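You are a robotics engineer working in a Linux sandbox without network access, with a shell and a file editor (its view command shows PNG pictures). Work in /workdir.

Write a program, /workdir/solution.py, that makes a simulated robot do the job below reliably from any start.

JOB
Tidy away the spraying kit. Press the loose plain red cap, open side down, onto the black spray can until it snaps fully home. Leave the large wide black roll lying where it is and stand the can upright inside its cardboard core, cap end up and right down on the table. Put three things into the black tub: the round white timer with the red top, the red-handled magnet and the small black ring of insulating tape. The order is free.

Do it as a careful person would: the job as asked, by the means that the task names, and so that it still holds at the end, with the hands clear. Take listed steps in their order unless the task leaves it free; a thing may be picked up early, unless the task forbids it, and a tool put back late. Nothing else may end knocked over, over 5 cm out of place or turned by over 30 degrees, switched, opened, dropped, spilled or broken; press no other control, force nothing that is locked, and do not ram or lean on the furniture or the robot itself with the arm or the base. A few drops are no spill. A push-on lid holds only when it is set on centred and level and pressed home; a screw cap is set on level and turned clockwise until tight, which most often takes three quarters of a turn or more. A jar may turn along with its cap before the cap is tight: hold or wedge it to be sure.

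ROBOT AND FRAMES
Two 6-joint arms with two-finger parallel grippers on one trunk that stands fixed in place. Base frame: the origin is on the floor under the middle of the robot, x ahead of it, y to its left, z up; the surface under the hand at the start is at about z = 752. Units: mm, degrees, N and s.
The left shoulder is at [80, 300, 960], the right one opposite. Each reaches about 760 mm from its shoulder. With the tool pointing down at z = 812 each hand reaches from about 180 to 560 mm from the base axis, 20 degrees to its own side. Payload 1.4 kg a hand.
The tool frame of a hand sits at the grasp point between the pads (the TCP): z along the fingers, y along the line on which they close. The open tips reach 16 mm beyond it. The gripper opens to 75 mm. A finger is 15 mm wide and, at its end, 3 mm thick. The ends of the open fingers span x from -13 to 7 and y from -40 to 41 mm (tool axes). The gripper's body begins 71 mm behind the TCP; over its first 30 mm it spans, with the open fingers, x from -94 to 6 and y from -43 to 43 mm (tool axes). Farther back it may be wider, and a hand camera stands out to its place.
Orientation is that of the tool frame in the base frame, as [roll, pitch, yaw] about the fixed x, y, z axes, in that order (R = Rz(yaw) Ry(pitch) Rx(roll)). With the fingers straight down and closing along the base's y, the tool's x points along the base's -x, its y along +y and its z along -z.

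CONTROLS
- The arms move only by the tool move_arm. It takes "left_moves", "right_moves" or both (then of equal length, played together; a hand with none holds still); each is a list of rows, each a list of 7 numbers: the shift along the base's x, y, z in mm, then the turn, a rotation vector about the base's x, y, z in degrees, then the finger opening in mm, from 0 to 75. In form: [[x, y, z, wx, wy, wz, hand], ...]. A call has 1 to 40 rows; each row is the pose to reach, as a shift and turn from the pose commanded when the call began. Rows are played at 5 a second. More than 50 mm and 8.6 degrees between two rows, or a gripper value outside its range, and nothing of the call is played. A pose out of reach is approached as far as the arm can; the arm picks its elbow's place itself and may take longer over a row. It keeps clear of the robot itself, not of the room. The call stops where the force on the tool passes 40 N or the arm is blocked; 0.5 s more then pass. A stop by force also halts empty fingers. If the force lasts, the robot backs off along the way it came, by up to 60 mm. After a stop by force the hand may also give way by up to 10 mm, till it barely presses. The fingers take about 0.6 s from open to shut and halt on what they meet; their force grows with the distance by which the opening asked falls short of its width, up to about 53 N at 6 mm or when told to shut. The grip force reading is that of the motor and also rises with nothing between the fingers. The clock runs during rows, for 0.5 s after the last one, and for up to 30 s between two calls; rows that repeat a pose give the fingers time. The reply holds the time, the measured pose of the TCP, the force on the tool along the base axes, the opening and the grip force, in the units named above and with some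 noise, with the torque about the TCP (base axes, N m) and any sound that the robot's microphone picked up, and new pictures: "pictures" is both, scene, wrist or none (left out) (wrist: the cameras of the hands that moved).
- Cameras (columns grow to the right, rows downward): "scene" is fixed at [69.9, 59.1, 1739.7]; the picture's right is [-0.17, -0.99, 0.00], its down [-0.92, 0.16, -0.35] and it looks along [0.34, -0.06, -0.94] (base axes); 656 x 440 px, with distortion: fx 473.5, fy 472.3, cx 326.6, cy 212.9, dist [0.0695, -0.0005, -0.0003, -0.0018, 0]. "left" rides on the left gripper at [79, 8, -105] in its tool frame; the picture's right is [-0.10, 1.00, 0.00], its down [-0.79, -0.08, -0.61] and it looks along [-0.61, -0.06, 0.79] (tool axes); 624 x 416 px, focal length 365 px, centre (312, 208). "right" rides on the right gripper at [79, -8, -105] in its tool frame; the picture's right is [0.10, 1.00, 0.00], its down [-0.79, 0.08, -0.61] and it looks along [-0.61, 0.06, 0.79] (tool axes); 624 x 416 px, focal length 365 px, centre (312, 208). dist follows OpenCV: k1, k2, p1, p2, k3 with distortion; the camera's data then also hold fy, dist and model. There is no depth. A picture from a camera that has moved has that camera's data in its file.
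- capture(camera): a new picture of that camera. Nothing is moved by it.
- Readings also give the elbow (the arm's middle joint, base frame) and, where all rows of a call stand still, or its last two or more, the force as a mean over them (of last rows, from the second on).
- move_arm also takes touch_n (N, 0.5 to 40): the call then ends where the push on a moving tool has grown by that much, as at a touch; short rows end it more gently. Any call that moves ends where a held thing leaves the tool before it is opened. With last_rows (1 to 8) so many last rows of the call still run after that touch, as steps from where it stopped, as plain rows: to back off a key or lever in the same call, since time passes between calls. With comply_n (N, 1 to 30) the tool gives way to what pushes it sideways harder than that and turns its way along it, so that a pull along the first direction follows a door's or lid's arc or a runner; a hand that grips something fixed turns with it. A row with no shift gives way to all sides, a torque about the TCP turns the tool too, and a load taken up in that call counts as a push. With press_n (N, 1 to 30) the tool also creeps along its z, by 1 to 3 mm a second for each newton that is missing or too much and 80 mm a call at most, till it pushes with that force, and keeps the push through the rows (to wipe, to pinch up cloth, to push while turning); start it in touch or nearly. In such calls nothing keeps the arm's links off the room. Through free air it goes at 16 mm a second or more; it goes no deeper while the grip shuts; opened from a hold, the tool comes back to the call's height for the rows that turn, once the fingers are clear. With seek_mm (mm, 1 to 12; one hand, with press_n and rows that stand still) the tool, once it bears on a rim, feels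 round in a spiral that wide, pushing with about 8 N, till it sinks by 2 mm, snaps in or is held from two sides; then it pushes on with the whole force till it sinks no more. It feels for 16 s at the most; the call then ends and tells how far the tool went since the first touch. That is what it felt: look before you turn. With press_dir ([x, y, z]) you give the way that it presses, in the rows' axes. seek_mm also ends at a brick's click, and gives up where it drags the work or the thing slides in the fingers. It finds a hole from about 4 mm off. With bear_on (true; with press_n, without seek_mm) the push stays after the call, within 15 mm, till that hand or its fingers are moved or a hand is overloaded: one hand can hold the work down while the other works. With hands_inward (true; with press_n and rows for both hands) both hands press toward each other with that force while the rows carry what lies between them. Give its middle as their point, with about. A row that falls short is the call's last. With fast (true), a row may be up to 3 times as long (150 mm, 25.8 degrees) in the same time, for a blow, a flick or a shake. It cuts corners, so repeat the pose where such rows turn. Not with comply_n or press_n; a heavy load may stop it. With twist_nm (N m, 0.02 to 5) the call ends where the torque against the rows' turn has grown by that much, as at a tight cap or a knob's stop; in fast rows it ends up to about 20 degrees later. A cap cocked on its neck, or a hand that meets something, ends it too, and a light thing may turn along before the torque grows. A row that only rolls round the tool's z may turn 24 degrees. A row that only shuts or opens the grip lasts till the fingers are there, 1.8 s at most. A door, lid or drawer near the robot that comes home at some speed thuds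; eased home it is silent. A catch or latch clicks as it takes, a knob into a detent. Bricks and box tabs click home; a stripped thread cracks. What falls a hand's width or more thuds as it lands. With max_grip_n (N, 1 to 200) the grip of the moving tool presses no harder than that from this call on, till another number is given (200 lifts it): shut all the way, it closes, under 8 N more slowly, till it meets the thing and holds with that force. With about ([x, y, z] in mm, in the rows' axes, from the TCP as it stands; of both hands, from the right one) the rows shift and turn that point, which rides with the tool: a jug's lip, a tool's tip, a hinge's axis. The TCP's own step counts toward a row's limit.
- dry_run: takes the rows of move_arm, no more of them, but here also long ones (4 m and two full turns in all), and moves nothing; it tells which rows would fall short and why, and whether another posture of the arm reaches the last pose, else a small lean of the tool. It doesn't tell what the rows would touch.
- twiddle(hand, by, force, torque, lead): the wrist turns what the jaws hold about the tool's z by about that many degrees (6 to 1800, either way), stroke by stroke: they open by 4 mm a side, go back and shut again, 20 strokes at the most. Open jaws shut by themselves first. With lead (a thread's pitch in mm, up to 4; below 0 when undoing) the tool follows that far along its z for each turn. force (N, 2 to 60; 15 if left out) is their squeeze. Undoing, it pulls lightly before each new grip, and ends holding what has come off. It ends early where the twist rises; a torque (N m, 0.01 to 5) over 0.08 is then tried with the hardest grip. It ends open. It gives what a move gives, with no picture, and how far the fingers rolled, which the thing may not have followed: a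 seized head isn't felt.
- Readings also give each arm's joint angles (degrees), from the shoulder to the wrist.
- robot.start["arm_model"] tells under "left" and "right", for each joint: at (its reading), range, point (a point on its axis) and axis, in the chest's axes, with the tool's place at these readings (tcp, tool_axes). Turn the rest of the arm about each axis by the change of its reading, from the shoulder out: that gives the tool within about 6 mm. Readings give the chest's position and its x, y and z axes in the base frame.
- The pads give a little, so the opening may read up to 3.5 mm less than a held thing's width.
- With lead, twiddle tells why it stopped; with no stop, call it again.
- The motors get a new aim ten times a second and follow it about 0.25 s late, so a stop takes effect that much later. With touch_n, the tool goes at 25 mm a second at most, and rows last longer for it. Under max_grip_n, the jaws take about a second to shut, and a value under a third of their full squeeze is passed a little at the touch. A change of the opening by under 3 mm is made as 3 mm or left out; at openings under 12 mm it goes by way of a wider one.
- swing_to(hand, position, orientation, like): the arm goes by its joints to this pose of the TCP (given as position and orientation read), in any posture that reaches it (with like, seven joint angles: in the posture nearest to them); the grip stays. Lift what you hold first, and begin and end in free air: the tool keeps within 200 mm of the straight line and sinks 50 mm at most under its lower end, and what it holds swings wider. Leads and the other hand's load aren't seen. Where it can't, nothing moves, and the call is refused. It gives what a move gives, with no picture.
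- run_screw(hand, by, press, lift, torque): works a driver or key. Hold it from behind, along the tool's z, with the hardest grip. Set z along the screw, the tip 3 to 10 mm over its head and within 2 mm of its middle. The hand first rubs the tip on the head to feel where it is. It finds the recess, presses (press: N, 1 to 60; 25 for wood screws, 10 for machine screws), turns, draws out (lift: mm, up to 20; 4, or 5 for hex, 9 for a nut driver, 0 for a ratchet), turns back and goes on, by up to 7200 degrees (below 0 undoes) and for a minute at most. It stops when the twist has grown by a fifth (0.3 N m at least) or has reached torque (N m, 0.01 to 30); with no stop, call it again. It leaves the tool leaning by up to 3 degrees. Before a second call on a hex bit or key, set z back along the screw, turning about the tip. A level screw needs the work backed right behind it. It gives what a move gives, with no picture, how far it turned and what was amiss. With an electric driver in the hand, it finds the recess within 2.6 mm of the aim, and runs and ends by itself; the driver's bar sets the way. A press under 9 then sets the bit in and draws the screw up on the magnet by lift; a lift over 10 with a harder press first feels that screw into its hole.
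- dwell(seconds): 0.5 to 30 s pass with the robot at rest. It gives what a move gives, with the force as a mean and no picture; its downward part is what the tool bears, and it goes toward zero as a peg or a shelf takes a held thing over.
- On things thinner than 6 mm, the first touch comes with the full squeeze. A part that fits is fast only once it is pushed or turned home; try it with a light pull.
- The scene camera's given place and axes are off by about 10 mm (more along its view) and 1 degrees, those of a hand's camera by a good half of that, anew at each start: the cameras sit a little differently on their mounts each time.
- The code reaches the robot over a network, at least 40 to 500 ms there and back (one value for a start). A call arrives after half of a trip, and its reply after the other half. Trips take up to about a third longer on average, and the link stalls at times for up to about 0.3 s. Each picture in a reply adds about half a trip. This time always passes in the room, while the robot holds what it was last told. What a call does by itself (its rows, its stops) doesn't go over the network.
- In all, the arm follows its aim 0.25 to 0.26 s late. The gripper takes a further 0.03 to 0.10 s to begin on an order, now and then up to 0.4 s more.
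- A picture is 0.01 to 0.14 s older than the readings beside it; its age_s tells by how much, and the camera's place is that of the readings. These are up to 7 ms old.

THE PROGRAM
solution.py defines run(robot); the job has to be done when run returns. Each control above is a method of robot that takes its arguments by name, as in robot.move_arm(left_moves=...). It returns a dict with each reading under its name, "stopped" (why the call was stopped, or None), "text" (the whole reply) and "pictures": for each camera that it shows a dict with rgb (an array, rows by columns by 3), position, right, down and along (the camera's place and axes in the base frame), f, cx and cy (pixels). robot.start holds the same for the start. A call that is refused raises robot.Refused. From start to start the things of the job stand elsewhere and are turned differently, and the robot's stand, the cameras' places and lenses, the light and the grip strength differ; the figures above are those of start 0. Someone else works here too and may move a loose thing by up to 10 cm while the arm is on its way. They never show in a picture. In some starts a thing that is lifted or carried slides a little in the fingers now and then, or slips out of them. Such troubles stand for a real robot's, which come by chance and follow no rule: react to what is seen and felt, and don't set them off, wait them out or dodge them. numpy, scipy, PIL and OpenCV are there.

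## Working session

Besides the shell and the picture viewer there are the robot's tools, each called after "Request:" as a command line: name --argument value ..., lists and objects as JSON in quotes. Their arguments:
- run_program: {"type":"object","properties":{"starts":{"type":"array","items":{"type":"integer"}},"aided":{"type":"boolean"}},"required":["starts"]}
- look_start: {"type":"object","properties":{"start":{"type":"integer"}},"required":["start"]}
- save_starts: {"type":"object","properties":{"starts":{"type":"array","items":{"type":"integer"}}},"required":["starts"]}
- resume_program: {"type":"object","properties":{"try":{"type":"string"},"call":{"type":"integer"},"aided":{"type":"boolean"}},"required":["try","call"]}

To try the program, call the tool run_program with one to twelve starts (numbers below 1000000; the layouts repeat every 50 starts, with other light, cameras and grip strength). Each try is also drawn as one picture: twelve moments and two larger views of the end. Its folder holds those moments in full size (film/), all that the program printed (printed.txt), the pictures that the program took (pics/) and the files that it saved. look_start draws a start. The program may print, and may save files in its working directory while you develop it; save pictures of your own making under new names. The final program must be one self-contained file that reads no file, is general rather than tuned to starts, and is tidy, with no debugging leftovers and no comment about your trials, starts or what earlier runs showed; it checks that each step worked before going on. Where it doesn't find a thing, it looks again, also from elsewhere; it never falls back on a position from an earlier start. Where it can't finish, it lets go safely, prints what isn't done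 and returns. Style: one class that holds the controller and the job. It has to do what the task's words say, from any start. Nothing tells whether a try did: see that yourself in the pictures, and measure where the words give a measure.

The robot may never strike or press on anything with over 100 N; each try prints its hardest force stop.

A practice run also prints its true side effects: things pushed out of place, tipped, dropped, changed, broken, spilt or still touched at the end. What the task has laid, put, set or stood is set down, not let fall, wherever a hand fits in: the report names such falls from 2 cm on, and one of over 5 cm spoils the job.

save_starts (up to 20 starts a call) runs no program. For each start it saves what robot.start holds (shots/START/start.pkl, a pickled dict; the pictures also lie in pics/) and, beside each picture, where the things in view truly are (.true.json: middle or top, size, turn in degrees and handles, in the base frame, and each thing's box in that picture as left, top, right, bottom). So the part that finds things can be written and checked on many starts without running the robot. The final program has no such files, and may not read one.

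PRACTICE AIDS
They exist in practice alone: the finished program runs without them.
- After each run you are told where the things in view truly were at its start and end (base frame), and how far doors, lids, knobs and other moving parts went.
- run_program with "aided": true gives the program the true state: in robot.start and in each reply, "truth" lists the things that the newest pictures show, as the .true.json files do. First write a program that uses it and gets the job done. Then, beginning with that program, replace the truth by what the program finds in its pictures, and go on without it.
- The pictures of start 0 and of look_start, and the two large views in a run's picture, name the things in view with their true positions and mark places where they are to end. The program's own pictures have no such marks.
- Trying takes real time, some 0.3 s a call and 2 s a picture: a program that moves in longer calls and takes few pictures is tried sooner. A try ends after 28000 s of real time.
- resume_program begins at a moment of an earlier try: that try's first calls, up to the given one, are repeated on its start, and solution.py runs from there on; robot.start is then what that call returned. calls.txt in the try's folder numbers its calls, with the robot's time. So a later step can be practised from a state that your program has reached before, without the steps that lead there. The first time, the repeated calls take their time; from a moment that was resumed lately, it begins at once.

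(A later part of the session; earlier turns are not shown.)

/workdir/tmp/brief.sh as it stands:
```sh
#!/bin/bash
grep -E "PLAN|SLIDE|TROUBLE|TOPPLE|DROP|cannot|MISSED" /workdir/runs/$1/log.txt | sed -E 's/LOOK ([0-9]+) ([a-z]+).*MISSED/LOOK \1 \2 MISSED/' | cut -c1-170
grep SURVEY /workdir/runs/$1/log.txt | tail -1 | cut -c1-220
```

Request:
run_program --starts '[100,101,102,103,104,106,107,108,109,110,111,55]'

```text
start 100: the program ran to its end; ended at 317 s after 191 calls; force stops 0; side effects: none; picture: runs/022_start100/film.png
truly, at the start (base frame, mm): spray can middle [292.0, -91.0, 839.0], turned 32.0 degrees; work table middle [685.0, 350.0, 375.0], turned -90.0 degrees; insulating tape middle [258.0, 174.0, 759.0], turned -113.0 degrees; plastic tub middle [557.0, -21.0, 792.0], turned 8.0 degrees; pick-up magnet middle [432.0, -310.0, 785.0], turned 126.0 degrees; kitchen timer middle [657.0, 138.0, 767.0], turned 176.0 degrees; heaped strip middle [472.0, 355.0, 756.0], turned -54.0 degrees; heaped strip middle [478.0, 359.0, 758.0], turned -36.0 degrees; heaped strip middle [478.0, 376.0, 760.0], turned -15.0 degrees; heaped strip middle [465.0, 381.0, 756.0], turned -30.0 degrees; heaped strip middle [438.0, 401.0, 758.0], turned -58.0 degrees; heaped strip middle [482.0, 365.0, 756.0], turned 56.0 degrees; heaped strip middle [473.0, 370.0, 751.0], turned -52.0 degrees; heaped strip middle [475.0, 378.0, 752.0], turned -43.0 degrees; marker pen middle [275.0, -320.0, 759.0], turned -70.0 degrees; heaped strip middle [476.0, 390.0, 754.0], turned -37.0 degrees
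truly, at the end (base frame, mm): spray can middle [565.0, -210.0, 839.0], turned -1.0 degrees; work table middle [685.0, 350.0, 375.0], turned -90.0 degrees; insulating tape middle [585.0, -20.0, 763.0], turned 123.0 degrees; plastic tub middle [557.0, -21.0, 792.0], turned 8.0 degrees; pick-up magnet middle [522.0, -23.0, 789.0], turned 160.0 degrees; kitchen timer middle [589.0, -20.0, 790.0], turned 147.0 degrees; marker pen middle [275.0, -320.0, 759.0], turned -70.0 degrees; lid middle [565.0, -210.0, 923.0], turned -132.0 degrees; coating rack middle [315.0, 612.0, 1156.0], turned 2.0 degrees; heaped strip middle [438.0, 401.0, 758.0], turned -58.0 degrees; heaped strip middle [441.0, 444.0, 773.0], turned -74.0 degrees; heaped strip middle [433.0, 449.0, 771.0], turned -74.0 degrees; heaped strip middle [439.0, 447.0, 768.0], turned -77.0 degrees; heaped strip middle [454.0, 425.0, 766.0], turned -13.0 degrees; heaped strip middle [472.0, 355.0, 756.0], turned -54.0 degrees; heaped strip middle [450.0, 435.0, 764.0], turned -45.0 degrees
truly, parts that move: dial turns from 0 (shut) to 355 (open) degrees: 0 at the start, 0 to 0 on the way, 0 at the end; digital scale tare button slides from 0 (shut) to 2 (open) mm: -0 at the start, -0 to -0 on the way, -0 at the end
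not done: []

start 101: the program ran to its end; ended at 545 s after 294 calls; force stops 0; side effects: none; picture: runs/022_start101/film.png
truly, at the start (base frame, mm): spray can middle [532.0, -108.0, 839.0], turned -162.0 degrees; work table middle [785.0, 350.0, 375.0], turned -90.0 degrees; insulating tape middle [419.0, 171.0, 759.0], turned 12.0 degrees; plastic tub middle [791.0, 82.0, 792.0], turned -67.0 degrees; pick-up magnet middle [449.0, -401.0, 785.0], turned -78.0 degrees; kitchen timer middle [643.0, 84.0, 767.0], turned 65.0 degrees; marker pen middle [375.0, -320.0, 759.0], turned -70.0 degrees; heaped strip middle [538.0, 401.0, 758.0], turned -58.0 degrees; heaped strip middle [572.0, 355.0, 756.0], turned -54.0 degrees; heaped strip middle [565.0, 381.0, 756.0], turned -30.0 degrees; heaped strip middle [578.0, 359.0, 758.0], turned -36.0 degrees; heaped strip middle [517.0, 447.0, 753.0], turned -85.0 degrees; heaped strip middle [533.0, 449.0, 771.0], turned -74.0 degrees; heaped strip middle [541.0, 444.0, 773.0], turned -74.0 degrees; heaped strip middle [573.0, 370.0, 751.0], turned -52.0 degrees; heaped strip middle [543.0, 441.0, 771.0], turned -73.0 degrees
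truly, at the end (base frame, mm): spray can middle [690.0, -104.0, 839.0], turned -166.0 degrees; work table middle [785.0, 350.0, 375.0], turned -90.0 degrees; insulating tape middle [773.0, 109.0, 763.0], turned -22.0 degrees; plastic tub middle [782.0, 83.0, 792.0], turned -67.0 degrees; pick-up magnet middle [803.0, 50.0, 789.0], turned -9.0 degrees; kitchen timer middle [780.0, 106.0, 790.0], turned 40.0 degrees; marker pen middle [375.0, -320.0, 759.0], turned -70.0 degrees; coating rack middle [415.0, 612.0, 1156.0], turned 2.0 degrees; heaped strip middle [538.0, 401.0, 758.0], turned -58.0 degrees; heaped strip middle [533.0, 449.0, 771.0], turned -74.0 degrees; heaped strip middle [541.0, 444.0, 773.0], turned -74.0 degrees; heaped strip middle [515.0, 471.0, 756.0], turned -86.0 degrees; heaped strip middle [554.0, 425.0, 766.0], turned -13.0 degrees
truly, parts that move: dial turns from 0 (shut) to 355 (open) degrees: 0 at the start, 0 to 0.1 on the way, 0 at the end
not done: []

start 102: the program ran to its end; ended at 660 s after 359 calls; force stops 0; side effects: none; picture: runs/022_start102/film.png
truly, at the start (base frame, mm): spray can middle [328.0, -163.0, 839.0], turned 39.0 degrees; work table middle [735.0, 350.0, 375.0], turned -90.0 degrees; insulating tape middle [384.0, 180.0, 759.0], turned -145.0 degrees; plastic tub middle [631.0, -22.0, 792.0], turned -56.0 degrees; pick-up magnet middle [415.0, -170.0, 785.0], turned 102.0 degrees; kitchen timer middle [609.0, 158.0, 767.0], turned 55.0 degrees; marker pen middle [325.0, -320.0, 759.0], turned -70.0 degrees; heaped strip middle [488.0, 401.0, 758.0], turned -58.0 degrees; heaped strip middle [522.0, 355.0, 756.0], turned -54.0 degrees; heaped strip middle [528.0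, 359.0, 758.0], turned -36.0 degrees; heaped strip middle [515.0, 381.0, 756.0], turned -30.0 degrees; heaped strip middle [528.0, 376.0, 760.0], turned -15.0 degrees; heaped strip middle [523.0, 370.0, 751.0], turned -52.0 degrees; heaped strip middle [532.0, 365.0, 756.0], turned 56.0 degrees; heaped strip middle [498.0, 411.0, 753.0], turned -24.0 degrees; heaped strip middle [525.0, 378.0, 752.0], turned -43.0 degrees
truly, at the end (base frame, mm): spray can middle [674.0, -199.0, 839.0], turned 21.0 degrees; work table middle [735.0, 350.0, 375.0], turned -90.0 degrees; insulating tape middle [602.0, 2.0, 763.0], turned -174.0 degrees; plastic tub middle [619.0, -26.0, 792.0], turned -57.0 degrees; pick-up magnet middle [634.0, -64.0, 789.0], turned 32.0 degrees; kitchen timer middle [606.0, 2.0, 790.0], turned 27.0 degrees; marker pen middle [325.0, -320.0, 759.0], turned -70.0 degrees; coating rack middle [365.0, 612.0, 1156.0], turned 2.0 degrees
truly, parts that move: dial turns from 0 (shut) to 355 (open) degrees: 0 at the start, 0 to 0.1 on the way, 0.1 at the end; digital scale tare button slides from 0 (shut) to 2 (open) mm: -0 at the start, -0 to -0 on the way, -0 at the end
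the magnet has slipped from the fingers; looking again
the magnet has slipped from the fingers; looking again
the tape is no longer where it was; looking again
the timer has slipped from the fingers; looking again
the timer has slipped from the fingers; looking again
not done: []

start 103: the program ran to its end; ended at 398 s after 246 calls; force stops 0; side effects: none; picture: runs/022_start103/film.png
truly, at the start (base frame, mm): spray can middle [420.0, -70.0, 839.0], turned -59.0 degrees; work table middle [735.0, 400.0, 375.0], turned -90.0 degrees; insulating tape middle [408.0, 218.0, 759.0], turned -75.0 degrees; plastic tub middle [648.0, -5.0, 792.0], turned -119.0 degrees; pick-up magnet middle [339.0, -160.0, 785.0], turned 162.0 degrees; kitchen timer middle [708.0, 174.0, 767.0], turned -45.0 degrees; marker pen middle [325.0, -270.0, 759.0], turned -70.0 degrees; duct tape middle [461.0, -189.0, 774.0], turned -90.0 degrees; heaped strip middle [522.0, 405.0, 756.0], turned -54.0 degrees; lid middle [420.0, 120.0, 776.0], turned -90.0 degrees; heaped strip middle [528.0, 409.0, 758.0], turned -36.0 degrees; heaped strip middle [488.0, 451.0, 758.0], turned -58.0 degrees; heaped strip middle [515.0, 431.0, 756.0], turned -30.0 degrees; heaped strip middle [528.0, 426.0, 760.0], turned -15.0 degrees; heaped strip middle [525.0, 428.0, 752.0], turned -43.0 degrees; heaped strip middle [578.0, 335.0, 756.0], turned -38.0 degrees
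truly, at the end (base frame, mm): spray can middle [459.0, -190.0, 839.0], turned -77.0 degrees; work table middle [735.0, 400.0, 375.0], turned -90.0 degrees; insulating tape middle [655.0, 29.0, 763.0], turned -86.0 degrees; plastic tub middle [641.0, 2.0, 792.0], turned -118.0 degrees; pick-up magnet middle [623.0, -34.0, 789.0], turned -170.0 degrees; kitchen timer middle [655.0, 19.0, 790.0], turned -55.0 degrees; lid middle [459.0, -190.0, 923.0], turned -127.0 degrees; marker pen middle [325.0, -270.0, 759.0], turned -70.0 degrees; duct tape middle [461.0, -189.0, 774.0], turned -90.0 degrees; heaped strip middle [488.0, 451.0, 758.0], turned -58.0 degrees; heaped strip middle [522.0, 405.0, 756.0], turned -54.0 degrees; heaped strip middle [483.0, 499.0, 771.0], turned -74.0 degrees; heaped strip middle [491.0, 494.0, 773.0], turned -74.0 degrees; heaped strip middle [515.0, 431.0, 756.0], turned -30.0 degrees; heaped strip middle [528.0, 409.0, 758.0], turned -36.0 degrees; heaped strip middle [489.0, 497.0, 768.0], turned -77.0 degrees
truly, parts that move: dial turns from 0 (shut) to 355 (open) degrees: 0 at the start, 0 to 1.8 on the way, 0.8 at the end; digital scale tare button slides from 0 (shut) to 2 (open) mm: -0 at the start, -0 to -0 on the way, -0 at the end
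the timer has slipped from the fingers; looking again
not done: []

start 104: the program ran to its end; ended at 477 s after 297 calls; force stops 0; side effects: none; picture: runs/022_start104/film.png
truly, at the start (base frame, mm): spray can middle [537.0, -134.0, 839.0], turned -74.0 degrees; work table middle [785.0, 350.0, 375.0], turned -90.0 degrees; insulating tape middle [533.0, 200.0, 759.0], turned 44.0 degrees; plastic tub middle [766.0, 12.0, 792.0], turned 179.0 degrees; pick-up magnet middle [477.0, -384.0, 785.0], turned -45.0 degrees; kitchen timer middle [720.0, 163.0, 767.0], turned 62.0 degrees; marker pen middle [375.0, -320.0, 759.0], turned -70.0 degrees; heaped strip middle [538.0, 401.0, 758.0], turned -58.0 degrees; heaped strip middle [572.0, 355.0, 756.0], turned -54.0 degrees; heaped strip middle [565.0, 381.0, 756.0], turned -30.0 degrees; heaped strip middle [578.0, 359.0, 758.0], turned -36.0 degrees; heaped strip middle [548.0, 411.0, 753.0], turned -24.0 degrees; heaped strip middle [517.0, 447.0, 753.0], turned -85.0 degrees; heaped strip middle [573.0, 370.0, 751.0], turned -52.0 degrees; heaped strip middle [533.0, 449.0, 771.0], turned -74.0 degrees; heaped strip middle [541.0, 444.0, 773.0], turned -74.0 degrees
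truly, at the end (base frame, mm): spray can middle [648.0, -171.0, 839.0], turned -81.0 degrees; work table middle [785.0, 350.0, 375.0], turned -90.0 degrees; insulating tape middle [789.0, 15.0, 763.0], turned 119.0 degrees; plastic tub middle [759.0, 21.0, 792.0], turned 179.0 degrees; pick-up magnet middle [721.0, 12.0, 789.0], turned 14.0 degrees; kitchen timer middle [788.0, 15.0, 790.0], turned 7.0 degrees; marker pen middle [375.0, -320.0, 759.0], turned -70.0 degrees; coating rack middle [415.0, 612.0, 1156.0], turned 2.0 degrees; heaped strip middle [538.0, 401.0, 758.0], turned -58.0 degrees; heaped strip middle [533.0, 449.0, 771.0], turned -74.0 degrees; heaped strip middle [541.0, 444.0, 773.0], turned -74.0 degrees; heaped strip middle [543.0, 441.0, 771.0], turned -73.0 degrees; heaped strip middle [517.0, 462.0, 754.0], turned -87.0 degrees; lid middle [648.0, -171.0, 923.0], turned -119.0 degrees; heaped strip middle [515.0, 471.0, 756.0], turned -86.0 degrees; heaped strip middle [554.0, 425.0, 766.0], turned -13.0 degrees
truly, parts that move: dial turns from 0 (shut) to 355 (open) degrees: 0 at the start, 0 to 0.1 on the way, 0.1 at the end; digital scale tare button slides from 0 (shut) to 2 (open) mm: -0 at the start, -0 to -0 on the way, -0 at the end
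not done: []

start 106: the program ran to its end; ended at 623 s after 386 calls; force stops 0; side effects: handful was pushed out of place; rack was pushed out of place; handful was pushed out of place; handful was pushed out of place; handful was pushed out of place; handful was pushed out of place; picture: runs/022_start106/film.png
truly, at the start (base frame, mm): spray can middle [516.0, -37.0, 839.0], turned -20.0 degrees; work table middle [785.0, 350.0, 375.0], turned -90.0 degrees; insulating tape middle [521.0, 196.0, 759.0], turned 107.0 degrees; plastic tub middle [778.0, 45.0, 792.0], turned -128.0 degrees; pick-up magnet middle [596.0, -373.0, 785.0], turned -146.0 degrees; marker pen middle [375.0, -320.0, 759.0], turned -70.0 degrees; heaped strip middle [538.0, 401.0, 758.0], turned -58.0 degrees; heaped strip middle [572.0, 355.0, 756.0], turned -54.0 degrees; heaped strip middle [565.0, 381.0, 756.0], turned -30.0 degrees; heaped strip middle [548.0, 411.0, 753.0], turned -24.0 degrees; heaped strip middle [517.0, 447.0, 753.0], turned -85.0 degrees; heaped strip middle [578.0, 359.0, 758.0], turned -36.0 degrees; heaped strip middle [533.0, 449.0, 771.0], turned -74.0 degrees; heaped strip middle [541.0, 444.0, 773.0], turned -74.0 degrees; heaped strip middle [543.0, 441.0, 771.0], turned -73.0 degrees; heaped strip middle [573.0, 370.0, 751.0], turned -52.0 degrees
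truly, at the end (base frame, mm): spray can middle [687.0, -224.0, 839.0], turned -43.0 degrees; work table middle [785.0, 350.0, 375.0], turned -90.0 degrees; insulating tape middle [734.0, 30.0, 763.0], turned 74.0 degrees; plastic tub middle [750.0, 47.0, 792.0], turned -128.0 degrees; pick-up magnet middle [783.0, 72.0, 789.0], turned -79.0 degrees; kitchen timer middle [739.0, 27.0, 790.0], turned -132.0 degrees; marker pen middle [375.0, -320.0, 759.0], turned -70.0 degrees; heaped strip middle [539.0, 402.0, 758.0], turned -64.0 degrees; heaped strip middle [533.0, 449.0, 771.0], turned -74.0 degrees; heaped strip middle [518.0, 447.0, 753.0], turned -84.0 degrees; heaped strip middle [541.0, 444.0, 773.0], turned -74.0 degrees; heaped strip middle [544.0, 440.0, 771.0], turned -73.0 degrees; coating rack middle [400.0, 661.0, 1156.0], turned 9.0 degrees; heaped strip middle [517.0, 471.0, 754.0], turned -84.0 degrees; heaped strip middle [548.0, 411.0, 753.0], turned -24.0 degrees; heaped strip middle [555.0, 425.0, 766.0], turned -12.0 degrees
truly, parts that move: dial turns from 0 (shut) to 355 (open) degrees: 0 at the start, 0 to 0.1 on the way, 0 at the end; digital scale tare button slides from 0 (shut) to 2 (open) mm: -0 at the start, -0 to -0 on the way, -0 at the end
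the left hand met something on its way down to the tub; looking again
not done: []

start 107: the program ran to its end; ended at 480 s after 281 calls; force stops 0; side effects: none; picture: runs/022_start107/film.png
truly, at the start (base frame, mm): spray can middle [510.0, -52.0, 839.0], turned -135.0 degrees; work table middle [735.0, 400.0, 375.0], turned -90.0 degrees; insulating tape middle [405.0, 257.0, 759.0], turned 82.0 degrees; plastic tub middle [703.0, 52.0, 792.0], turned 170.0 degrees; pick-up magnet middle [541.0, -229.0, 785.0], turned 142.0 degrees; kitchen timer middle [644.0, 217.0, 767.0], turned 135.0 degrees; marker pen middle [325.0, -270.0, 759.0], turned -70.0 degrees; heaped strip middle [522.0, 405.0, 756.0], turned -54.0 degrees; heaped strip middle [528.0, 409.0, 758.0], turned -36.0 degrees; heaped strip middle [488.0, 451.0, 758.0], turned -58.0 degrees; lid middle [420.0, 120.0, 776.0], turned -90.0 degrees; heaped strip middle [515.0, 431.0, 756.0], turned -30.0 degrees; heaped strip middle [528.0, 426.0, 760.0], turned -15.0 degrees; heaped strip middle [525.0, 428.0, 752.0], turned -43.0 degrees; heaped strip middle [578.0, 335.0, 756.0], turned -38.0 degrees; heaped strip middle [582.0, 324.0, 755.0], turned 1.0 degrees
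truly, at the end (base frame, mm): spray can middle [632.0, -97.0, 839.0], turned -145.0 degrees; work table middle [735.0, 400.0, 375.0], turned -90.0 degrees; insulating tape middle [721.0, 57.0, 763.0], turned 45.0 degrees; plastic tub middle [695.0, 62.0, 792.0], turned 169.0 degrees; pick-up magnet middle [657.0, 59.0, 789.0], turned 132.0 degrees; kitchen timer middle [728.0, 58.0, 790.0], turned 159.0 degrees; marker pen middle [325.0, -270.0, 759.0], turned -70.0 degrees; heaped strip middle [488.0, 451.0, 758.0], turned -58.0 degrees; heaped strip middle [522.0, 405.0, 756.0], turned -54.0 degrees; heaped strip middle [483.0, 499.0, 771.0], turned -74.0 degrees; heaped strip middle [491.0, 494.0, 773.0], turned -74.0 degrees; heaped strip middle [515.0, 431.0, 756.0], turned -30.0 degrees; heaped strip middle [528.0, 409.0, 758.0], turned -36.0 degrees; heaped strip middle [489.0, 497.0, 768.0], turned -77.0 degrees; heaped strip middle [504.0, 475.0, 766.0], turned -13.0 degrees; heaped strip middle [528.0, 426.0, 760.0], turned -15.0 degrees
truly, parts that move: dial turns from 0 (shut) to 355 (open) degrees: 0 at the start, 0 to 0 on the way, 0 at the end
the can is no longer where it was; looking again
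the can is no longer where it was; looking again
the can is no longer where it was; looking again
not done: []

start 108: the program ran to its end; ended at 482 s after 260 calls; force stops 0; side effects: none; picture: runs/022_start108/film.png
truly, at the start (base frame, mm): spray can middle [392.0, -2.0, 839.0], turned -109.0 degrees; work table middle [735.0, 400.0, 375.0], turned -90.0 degrees; insulating tape middle [333.0, 232.0, 759.0], turned 108.0 degrees; plastic tub middle [624.0, -58.0, 792.0], turned 117.0 degrees; pick-up magnet middle [308.0, -146.0, 785.0], turned -7.0 degrees; kitchen timer middle [514.0, 140.0, 767.0], turned -152.0 degrees; marker pen middle [325.0, -270.0, 759.0], turned -70.0 degrees; duct tape middle [499.0, -258.0, 774.0], turned -90.0 degrees; heaped strip middle [522.0, 405.0, 756.0], turned -54.0 degrees; lid middle [420.0, 120.0, 776.0], turned -90.0 degrees; heaped strip middle [528.0, 409.0, 758.0], turned -36.0 degrees; dial middle [514.0, 140.0, 798.0], turned to 0.0 degrees (shut 0.0, open 355.0); heaped strip middle [488.0, 451.0, 758.0], turned -58.0 degrees; heaped strip middle [515.0, 431.0, 756.0], turned -30.0 degrees; heaped strip middle [532.0, 415.0, 756.0], turned 56.0 degrees; heaped strip middle [523.0, 420.0, 751.0], turned -52.0 degrees
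truly, at the end (base frame, mm): spray can middle [499.0, -256.0, 839.0], turned -144.0 degrees; work table middle [735.0, 400.0, 375.0], turned -90.0 degrees; insulating tape middle [606.0, -35.0, 763.0], turned 57.0 degrees; plastic tub middle [620.0, -64.0, 792.0], turned 114.0 degrees; pick-up magnet middle [630.0, -103.0, 789.0], turned -23.0 degrees; kitchen timer middle [613.0, -39.0, 790.0], turned 169.0 degrees; lid middle [499.0, -256.0, 923.0], turned -142.0 degrees; marker pen middle [325.0, -270.0, 759.0], turned -70.0 degrees; duct tape middle [499.0, -258.0, 774.0], turned -90.0 degrees; coating rack middle [365.0, 662.0, 1156.0], turned 2.0 degrees
truly, parts that move: dial turns from 0 (shut) to 355 (open) degrees: 0 at the start, 0 to 0.1 on the way, 0.1 at the end
the tape is no longer where it was; looking again
not done: []

start 109: the program ran to its end; ended at 372 s after 219 calls; force stops 0; side effects: none; picture: runs/022_start109/film.png
truly, at the start (base frame, mm): spray can middle [339.0, 84.0, 839.0], turned 24.0 degrees; work table middle [785.0, 450.0, 375.0], turned -90.0 degrees; insulating tape middle [474.0, 275.0, 759.0], turned 13.0 degrees; plastic tub middle [689.0, 147.0, 792.0], turned 79.0 degrees; pick-up magnet middle [487.0, -246.0, 785.0], turned -162.0 degrees; kitchen timer middle [550.0, 170.0, 767.0], turned -2.0 degrees; marker pen middle [375.0, -220.0, 759.0], turned -70.0 degrees; lid middle [470.0, 170.0, 776.0], turned -90.0 degrees; dial middle [550.0, 170.0, 798.0], turned to 0.0 degrees (shut 0.0, open 355.0); heaped strip middle [572.0, 455.0, 756.0], turned -54.0 degrees; heaped strip middle [578.0, 459.0, 758.0], turned -36.0 degrees; heaped strip middle [538.0, 501.0, 758.0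], turned -58.0 degrees; heaped strip middle [628.0, 385.0, 756.0], turned -38.0 degrees; heaped strip middle [632.0, 374.0, 755.0], turned 1.0 degrees; heaped strip middle [565.0, 481.0, 756.0], turned -30.0 degrees; heaped strip middle [578.0, 476.0, 760.0], turned -15.0 degrees
truly, at the end (base frame, mm): spray can middle [337.0, 83.0, 839.0], turned 24.0 degrees; work table middle [785.0, 450.0, 375.0], turned -90.0 degrees; insulating tape middle [686.0, 177.0, 763.0], turned 10.0 degrees; plastic tub middle [679.0, 153.0, 792.0], turned 80.0 degrees; pick-up magnet middle [680.0, 111.0, 789.0], turned -126.0 degrees; kitchen timer middle [689.0, 178.0, 790.0], turned 27.0 degrees; lid middle [337.0, 83.0, 923.0], turned -111.0 degrees; marker pen middle [375.0, -220.0, 759.0], turned -70.0 degrees
truly, parts that move: dial turns from 0 (shut) to 355 (open) degrees: 0 at the start, 0 to 0.1 on the way, 0 at the end
not done: ['can']

start 110: the program ran to its end; ended at 448 s after 220 calls; force stops 0; side effects: none; picture: runs/022_start110/film.png
truly, at the start (base frame, mm): spray can middle [347.0, -98.0, 839.0], turned -164.0 degrees; work table middle [785.0, 400.0, 375.0], turned -90.0 degrees; insulating tape middle [356.0, 214.0, 759.0], turned -114.0 degrees; plastic tub middle [581.0, 47.0, 792.0], turned -87.0 degrees; pick-up magnet middle [456.0, -175.0, 785.0], turned -155.0 degrees; kitchen timer middle [690.0, 217.0, 767.0], turned 67.0 degrees; marker pen middle [375.0, -270.0, 759.0], turned -70.0 degrees; lid middle [470.0, 120.0, 776.0], turned -90.0 degrees; heaped strip middle [572.0, 405.0, 756.0], turned -54.0 degrees; heaped strip middle [578.0, 409.0, 758.0], turned -36.0 degrees; heaped strip middle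 [573.0, 420.0, 751.0], turned -52.0 degrees; heaped strip middle [582.0, 415.0, 756.0], turned 56.0 degrees; heaped strip middle [554.0, 475.0, 766.0], turned -13.0 degrees; heaped strip middle [517.0, 497.0, 753.0], turned -85.0 degrees; heaped strip middle [541.0, 494.0, 773.0], turned -74.0 degrees; heaped strip middle [543.0, 491.0, 771.0], turned -73.0 degrees
truly, at the end (base frame, mm): spray can middle [721.0, -146.0, 839.0], turned 173.0 degrees; work table middle [785.0, 400.0, 375.0], turned -90.0 degrees; insulating tape middle [586.0, 25.0, 763.0], turned -54.0 degrees; plastic tub middle [581.0, 47.0, 792.0], turned -87.0 degrees; pick-up magnet middle [590.0, 92.0, 789.0], turned -172.0 degrees; kitchen timer middle [587.0, 20.0, 790.0], turned 62.0 degrees; marker pen middle [375.0, -270.0, 759.0], turned -70.0 degrees; coating rack middle [415.0, 662.0, 1156.0], turned 2.0 degrees; heaped strip middle [538.0, 451.0, 758.0], turned -58.0 degrees; heaped strip middle [533.0, 499.0, 771.0], turned -74.0 degrees; heaped strip middle [541.0, 494.0, 773.0], turned -74.0 degrees; heaped strip middle [572.0, 405.0, 756.0], turned -54.0 degrees; heaped strip middle [565.0, 431.0, 756.0], turned -30.0 degrees; heaped strip middle [554.0, 475.0, 766.0], turned -13.0 degrees; heaped strip middle [517.0, 512.0, 754.0], turned -87.0 degrees; heaped strip middle [515.0, 521.0, 756.0], turned -86.0 degrees
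truly, parts that move: dial turns from 0 (shut) to 355 (open) degrees: 0 at the start, 0 to 0 on the way, 0 at the end
the magnet is no longer where it was; looking again
the magnet has slipped from the fingers; looking again
not done: []

start 111: the program ran to its end; ended at 409 s after 226 calls; force stops 0; side effects: none; picture: runs/022_start111/film.png
truly, at the start (base frame, mm): spray can middle [318.0, 84.0, 839.0], turned 127.0 degrees; work table middle [735.0, 450.0, 375.0], turned -90.0 degrees; insulating tape middle [486.0, 318.0, 759.0], turned 164.0 degrees; plastic tub middle [686.0, 83.0, 792.0], turned -17.0 degrees; pick-up magnet middle [412.0, -196.0, 785.0], turned -70.0 degrees; kitchen timer middle [590.0, 247.0, 767.0], turned 57.0 degrees; marker pen middle [325.0, -220.0, 759.0], turned -70.0 degrees; lid middle [420.0, 170.0, 776.0], turned -90.0 degrees; dial middle [590.0, 247.0, 798.0], turned to 0.0 degrees (shut 0.0, open 355.0); heaped strip middle [522.0, 455.0, 756.0], turned -54.0 degrees; heaped strip middle [582.0, 374.0, 755.0], turned 1.0 degrees; heaped strip middle [578.0, 385.0, 756.0], turned -38.0 degrees; heaped strip middle [528.0, 459.0, 758.0], turned -36.0 degrees; heaped strip middle [581.0, 392.0, 755.0], turned -48.0 degrees; heaped strip middle [585.0, 382.0, 751.0], turned -60.0 degrees; heaped strip middle [590.0, 384.0, 753.0], turned -38.0 degrees
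truly, at the end (base frame, mm): spray can middle [461.0, -79.0, 839.0], turned 100.0 degrees; work table middle [735.0, 450.0, 375.0], turned -90.0 degrees; insulating tape middle [696.0, 85.0, 763.0], turned 168.0 degrees; plastic tub middle [676.0, 91.0, 792.0], turned -17.0 degrees; pick-up magnet middle [636.0, 93.0, 789.0], turned -36.0 degrees; kitchen timer middle [706.0, 82.0, 790.0], turned 79.0 degrees; marker pen middle [325.0, -220.0, 759.0], turned -70.0 degrees; lid middle [461.0, -79.0, 923.0], turned -138.0 degrees; duct tape middle [460.0, -79.0, 774.0], turned -90.0 degrees; heaped strip middle [488.0, 501.0, 758.0], turned -58.0 degrees; heaped strip middle [522.0, 455.0, 756.0], turned -54.0 degrees; heaped strip middle [528.0, 459.0, 758.0], turned -36.0 degrees; heaped strip middle [515.0, 481.0, 756.0], turned -30.0 degrees; heaped strip middle [528.0, 476.0, 760.0], turned -15.0 degrees; heaped strip middle [532.0, 465.0, 756.0], turned 56.0 degrees; heaped strip middle [491.0, 544.0, 773.0], turned -74.0 degrees
truly, parts that move: dial turns from 0 (shut) to 355 (open) degrees: 0 at the start, 0 to 0 on the way, 0 at the end; digital scale tare button slides from 0 (shut) to 2 (open) mm: -0 at the start, -0 to -0 on the way, -0 at the end
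not done: []

start 55: the program ran to its end; ended at 227 s after 143 calls; force stops 0; side effects: none; picture: runs/022_start55/film.png
truly, at the start (base frame, mm): spray can middle [253.0, -201.0, 839.0], turned 144.0 degrees; work table middle [838.0, -202.0, 375.0], turned -135.0 degrees; insulating tape middle [521.0, -112.0, 759.0], turned 149.0 degrees; plastic tub middle [467.0, -334.0, 792.0], turned 18.0 degrees; pick-up magnet middle [136.0, -454.0, 785.0], turned 31.0 degrees; kitchen timer middle [576.0, -223.0, 767.0], turned -48.0 degrees; lid middle [417.0, -177.0, 776.0], turned -135.0 degrees; dial middle [576.0, -223.0, 798.0], turned to 0.0 degrees (shut 0.0, open 355.0); duct tape middle [386.0, -513.0, 774.0], turned -135.0 degrees; heaped strip middle [676.0, -147.0, 755.0], turned -44.0 degrees; heaped strip middle [681.0, -137.0, 756.0], turned -83.0 degrees; heaped strip middle [683.0, -143.0, 751.0], turned -105.0 degrees; spare strip middle [494.0, -616.0, 755.0], turned -138.0 degrees; heaped strip middle [689.0, -145.0, 753.0], turned -83.0 degrees; marker pen middle [74.0, -385.0, 759.0], turned -115.0 degrees; heaped strip middle [695.0, -145.0, 760.0], turned -98.0 degrees
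truly, at the end (base frame, mm): spray can middle [387.0, -515.0, 839.0], turned 82.0 degrees; work table middle [838.0, -202.0, 375.0], turned -135.0 degrees; insulating tape middle [453.0, -341.0, 763.0], turned 127.0 degrees; plastic tub middle [468.0, -341.0, 792.0], turned 18.0 degrees; pick-up magnet middle [136.0, -454.0, 785.0], turned 31.0 degrees; kitchen timer middle [455.0, -343.0, 790.0], turned -85.0 degrees; lid middle [387.0, -515.0, 923.0], turned 173.0 degrees; dial middle [455.0, -343.0, 821.0], turned to 0.1 degrees (shut 0.0, open 355.0); marker pen middle [74.0, -385.0, 759.0], turned -115.0 degrees; duct tape middle [386.0, -513.0, 774.0], turned -135.0 degrees; reject tub middle [258.0, -661.0, 775.0], turned -139.0 degrees
truly, parts that move: dial turns from 0 (shut) to 355 (open) degrees: 0 at the start, 0 to 0.1 on the way, 0.1 at the end; digital scale tare button slides from 0 (shut) to 2 (open) mm: -0 at the start, -0 to -0 on the way, -0 at the end
the can is no longer where it was; looking again
not done: ['magnet']
```

```bash
cd /workdir; cp -r src src_022; for s in 106 109 55; do echo == $s; tmp/brief.sh 022_start$s; done; grep -E "search (roll)" runs/022_start109/log.txt | head -20; grep -E "search magnet" runs/022_start55/log.txt | head -20; grep LEFT tmp/move_a.txt; wc -l tmp/move_a.txt
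```

```text
== 106
 22.6 PLAN cap right tilt 35 at [-0.3  0.  33. ] w 64 from [480.  76. 750.] hd 42 gap 18 -> can [  0.   0. 147.] hd 30 gap 14 rest [0. 0. 0.] score 7.7
 87.0 PLAN timer left tilt 55 at [-5.7  0.  38. ] w 62 from [630. 128. 750.] hd -5 gap 15 -> None [ 545. -195.  750.] hd -46 gap 15 rest [0. 0. 0.] score 7.8
140.5 SLIDE left tilt 70 at [-86.8  26.6  81.1] from [792.4  53.2] to [600.2 118. ] score -20.7
164.9 TROUBLE the left hand met something on its way down to the tub
174.5 SLIDE left tilt 70 at [-86.8  26.6  81.1] from [789.1  51.3] to [599.5 116. ] score -19.5
223.4 PLAN magnet right tilt 25 at [ 2.7  0.  52. ] w 24 from [ 606. -366.  750.] hd -7 gap 29 -> None [455.  45. 750.] hd 41 gap 29 rest [0. 0. 0.] score 5.3
279.3 PLAN magnet left tilt 40 at [-1.7  0.  52. ] w 24 from [456.  46. 750.] hd -33 gap 29 -> tub [40. -8.  3.] hd -15 gap 12 rest [0. 0. 0.] score 8.8
336.0 PLAN tape left tilt 30 at [-5.  23.5 21.9] w 14 from [534. 203. 750.] hd 0 gap 17 -> tub [-24.   0.   3.] hd -33 gap 8 rest [0. 0. 0.] score 6.1
378.6 LOOK 45 left MISSED tape
444.4 PLAN timer right tilt 20 at [ 3.  0. 38.] w 62 from [ 554. -197.  750.] hd 12 gap 51 -> None [455.  45. 750.] hd 41 gap 14 rest [0. 0. 0.] score 5.1
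487.9 PLAN timer left tilt 35 at [-0.3  0.  48. ] w 62 from [456.  45. 750.] hd -21 gap 16 -> tub [-24.   0.  22.] hd -33 gap 14 rest [0. 0. 0.] score 11.0
531.2 PLAN can right tilt 55 at [ -5.7   0.  146. ] w 65 from [527. -32. 750.] hd 30 gap 72 -> roll [0. 0. 0.] hd 7 gap 84 rest [0. 0. 0.] score 12.9
583.4 SLIDE left tilt 70 at [-86.8  15.3  81.1] from [599.6 116.7] to [766.1  58.2] score -2.8
623.2 SURVEY {'tub': [762, 53, 750], 'roll': [697, -219, 749], 'can': [698, -217, 749]} real 2067 cpu 128 s, call 386
== 109
 20.2 PLAN cap left tilt 15 at [ 3.  0. 33.] w 64 from [476. 176. 750.] hd -17 gap 16 -> can [  0.   0. 147.] hd -37 gap 13 rest [0. 0. 0.] score 13.1
 65.8 PLAN timer left tilt 20 at [ 3.  0. 38.] w 62 from [556. 177. 750.] hd -14 gap 33 -> None [500.  15. 750.] hd -33 gap 18 rest [0. 0. 0.] score 13.7
120.4 SLIDE left tilt 41 at [87.5 32.2 86.1] from [696.6 155.6] to [596.4 178.3] score -1.5
171.2 PLAN magnet left tilt 55 at [-5.7  0.  62. ] w 24 from [ 500. -239.  750.] hd -51 gap 26 -> tub [-40.  -8.   3.] hd -17 gap 13 rest [0. 0. 0.] score 7.8
243.9 PLAN tape left tilt 25 at [ -5.  -23.5  22. ] w 14 from [479. 281. 750.] hd -3 gap 18 -> tub [24.  0.  3.] hd -10 gap 8 rest [0. 0. 0.] score 7.3
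296.3 PLAN timer left tilt 30 at [ 1.2  0.  48. ] w 62 from [502.  15. 750.] hd -45 gap 25 -> tub [27. -3. 23.] hd 2 gap 14 rest [0. 0. 0.] score 11.9
340.2 SLIDE left tilt 36 at [87.5 37.9 86.5] from [596.9 178.1] to [685.2 156.8] score 3.4
372.1 SURVEY {'tub': [685, 161, 750], 'roll': [751, -106, 750], 'can': [346, 85, 750]} real 996 cpu 88 s, call 219
== 55
 17.0 PLAN cap right tilt 15 at [ 3.  0. 33.] w 64 from [ 427. -157.  750.] hd 21 gap 20 -> can [  0.   0. 147.] hd 31 gap 13 rest [0. 0. 0.] score 13.1
 34.8 LOOK 8 right MISSED can
 34.8 TROUBLE the can is no longer where it was
 41.5 PLAN cap right tilt 15 at [ 3.  0. 33.] w 64 -> can [  0.   0. 147.] hd 31 gap 13 rest [0. 0. 0.] score 12.9
 71.2 PLAN tape right tilt 25 at [ -5.  -23.5  22. ] w 14 from [533. -93. 749.] hd 24 gap 16 -> tub [-16.   0.   3.] hd -3 gap 8 rest [0. 0. 0.] score 7.3
142.8 PLAN timer right tilt 20 at [ 3.  0. 48.] w 62 from [ 587. -202.  750.] hd 11 gap 25 -> tub [-14.   4.  22.] hd -27 gap 14 rest [0. 0. 0.] score 11.4
184.2 PLAN can right tilt 20 at [ -1.    0.  153.3] w 65 from [ 261. -178.  750.] hd 31 gap 21 -> roll [0. 0. 0.] hd -30 gap 77 rest [0. 0. 0.] score 15.0
227.2 SURVEY {'tub': [478, -320, 751], 'roll': [396, -492, 750], 'can': [396, -492, 750], 'magnet': [147, -431, 750]} real 658 cpu 56 s, call 143
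  4.9 search roll 755,-95:0.83 240,0:0.21 340,100:0.23 885,-100:0.22
  4.8 search magnet 145,-420:0.66 385,245:0.34 490,170:0.30 385,200:0.32
1 1 cap r30 9, MOVE tim [678 169], MOVE tim [722 200], mag~ r20 -63, mag l65 -59, can r60 13 LEFT ['tape', 'timer'] 71s
43 tmp/move_a.txt
```

View /workdir/runs/022_start106/film.png

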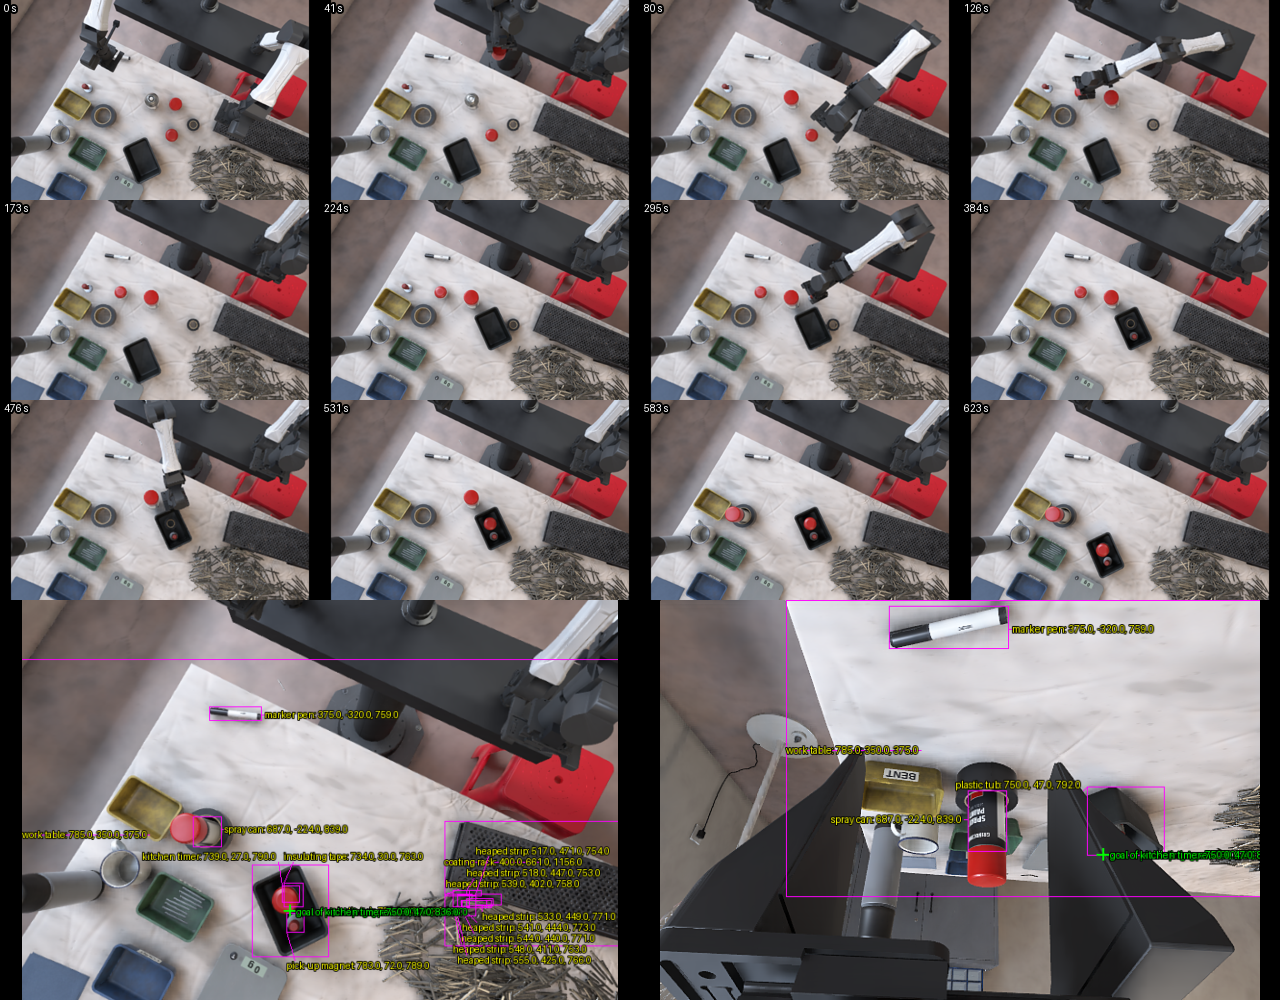

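```bash
cd /workdir && awk '$1>325 && $1<386' runs/022_start106/log.txt | cut -c1-200
```

```text
325.7   g l [629. 140. 808.] miss [ 1.5  1.8 -1.  -0.  -0.3  0. ] F [-7.5, 1.7, 2.6] b0 o 24.5 
326.7   fingers l 36 -> 36.5 grip 0.0
327.7   g l [629. 141. 815.] miss [-1.9  0.6 -1.3 -0.1  0.3 -0.1] F [2.4, -2.1, -1.8] b0 o 36.5 
328.7   g l [629. 141. 829.] miss [ 0.3 -0.3 -1.7 -0.   0.3 -0.1] F [-0.3, -0.5, -1.9] b0 o 36.5 
330.5   g l [629. 141. 902.] miss [ 1.3  0.4  1.8  0.1 -0.2  0. ] F [7.0, -1.4, -2.0] b0 o 36.5 
330.5 LOOK 38 left roll 0.2/0.85; tub 0.3/0.93; magnet 0.2/0.00 
334.8   g l [ 255.  300. 1060.] miss [-1.   0.  -0.7 -0.  -0.2 -0.3] F [-0.3, -0.5, -1.6] b0 o 36.5 
336.0   fingers l 75 -> 75.1 grip 0.0
336.0   fingers r 75 -> 75.1 grip 0.0
336.0 LOOK 39 scene roll 1.0/0.76; timer 1.0/0.89; tape 1.0/0.79; tub 1.0/0.81; can 1.0/0.85 
336.0   fingers l 75 -> 75.1 grip 0.0
336.0   fingers r 75 -> 75.1 grip 0.0
336.0 SURVEY {'tub': [598, 116, 750], 'roll': [697, -219, 749], 'timer': [553, -196, 750], 'tape': [534, 203, 750], 'can': [527, -32, 750]} real 873 cpu 88 s, call 189
336.0 PLAN tape left tilt 30 at [-5.  23.5 21.9] w 14 from [534. 203. 750.] hd 0 gap 17 -> tub [-24.   0.   3.] hd -33 gap 8 rest [0. 0. 0.] score 6.1
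347.2   g l [529. 227. 837.] miss [-1.9  1.9 -0.8  0.   0.9  0.3] F [-9.5, 2.0, 0.8] b0 o 75.1 
348.4   g l [529. 227. 807.] miss [ 1.3 -0.7 -1.6  0.1 -0.3 -0.3] F [4.3, 0.0, 0.1] b0 o 75.1 
348.4 LOOK 40 left tape 1.0/0.76; tub 0.4/0.62 
350.0   fingers l 38 -> 38.0 grip 0.0
351.2   g l [529. 227. 788.] miss [ 0.8 -1.1  3.3  0.1 -0.5 -0.1] F [0.8, 1.4, 1.7] b0 o 38.0 
352.5   g l [529. 227. 775.] miss [-2.9  0.7 -3.4 -0.3  0.7 -0.1] F [-2.1, 0.5, 3.1] b0 o 38.0 
353.5   g l [529. 227. 774.] miss [ 0.1 -1.  -0.7  0.3  0.   0.1] F [-3.3, 0.2, 0.5] b0 o 38.0 
353.5 LOOK 41 left tape 0.8/0.72; tub 0.2/0.71 
356.9   fingers l 0 -> 15.1 grip 14.3
358.3   g l [530. 226. 803.] miss [ 4.9 -1.   2.3  0.1 -0.9 -0.1] F [1.4, 0.0, -2.1] b0 o 15.1 
358.3 LOOK 42 left tape 0.7/0.62 d[ 0.2  1.4 -0.2  0.2  0.4  0. ]; tub 0.2/0.65 
360.8   g l [534. 225. 881.] miss [-3.   1.2 -1.7 -0.1  0.3  0. ] F [-4.3, 0.4, -4.1] b0 o 15.1 
363.4   g l [558. 212. 901.] miss [ 1.1  0.8  0.5 -0.2 -0.1 -0.5] F [-6.1, 1.0, -0.7] b0 o 15.1 
363.4 LOOK 43 left tape 0.7/0.52 d[ 1.9 -0.6 -0.7  0.1 -0.5  0.1]; roll 0.9/0.65; tub 0.8/0.56; can 0.4/0.83 
365.9   g l [591. 120. 887.] miss [-1.4 -1.5  1.2  0.2 -0.1  0.6] F [-8.4, 3.4, -1.8] b0 o 15.1 
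366.9   g l [591. 120. 872.] miss [-0.6  0.9 -0.5 -0.   0.4 -0.3] F [3.9, -0.7, 1.3] b0 o 15.1 
366.9 LOOK 44 left tape 0.7/0.48 d[-0.1  0.1  0.   0.1  0.1 -0. ]; roll 0.9/0.69; tub 0.4/0.75; can 0.2/0.80  MOVED tub [-1.9 -0.7  0.4]
368.9   g l [589. 120. 841.] miss [ 0.  -0.2 -0.2 -0.   0.1 -0. ] F [-1.6, 0.3, 1.8] b0 o 15.1 
370.1   g l [589. 120. 825.] miss [-0.2 -0.7  1.2  0.   0.1  0.1] F [0.8, 0.5, 1.8] b0 o 15.1 
371.3   g l [589. 120. 810.] miss [-1.7  1.2 -2.6  0.1  0.2 -0. ] F [-5.5, 2.2, 0.2] b0 o 15.1 
372.6   g l [589. 120. 791.] miss [ 0.7 -0.3  0.6  0.1  0.1 -0. ] F [-0.6, 0.7, 0.1] b0 o 15.1 
373.8   g l [589. 120. 776.] miss [ 0.6 -0.4  0.4  0.   0.1  0.1] F [-8.6, 3.5, 2.3] b0 o 15.1 
374.8   fingers l 24 -> 24.1 grip 0.1
375.8   g l [591. 119. 785.] miss [-0.3 -0.1 -1.1  0.   0.2 -0. ] F [2.7, -1.1, -3.0] b0 o 24.1 
376.8   g l [591. 119. 799.] miss [ 3.4 -1.4  4.9 -0.3 -0.9  0.1] F [7.2, -2.1, -1.7] b0 o 24.1 
378.6   g l [591. 119. 872.] miss [-0.7 -0.4 -2.2  0.1  0.2 -0.1] F [-1.0, 1.0, -2.9] b0 o 24.1 
378.6 LOOK 45 left roll 1.0/0.71; tape 0.6/0.31; tub 0.5/0.72; can 0.3/0.78 MISSED tape
382.8   g l [ 255.  300. 1060.] miss [-0.9  2.4  0.4 -0.4 -0.1 -0.3] F [0.2, -1.6, -2.3] b0 o 24.1 
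384.2   fingers l 75 -> 74.9 grip 0.1
384.2   fingers r 75 -> 75.1 grip 0.1
384.2 LOOK 46 scene roll 1.0/0.76; timer 1.0/0.89; tub 1.0/0.89; can 1.0/0.85 
384.2 search tape 630,140:0.32 585,715:0.28 685,425:0.28 560,475:0.26
```

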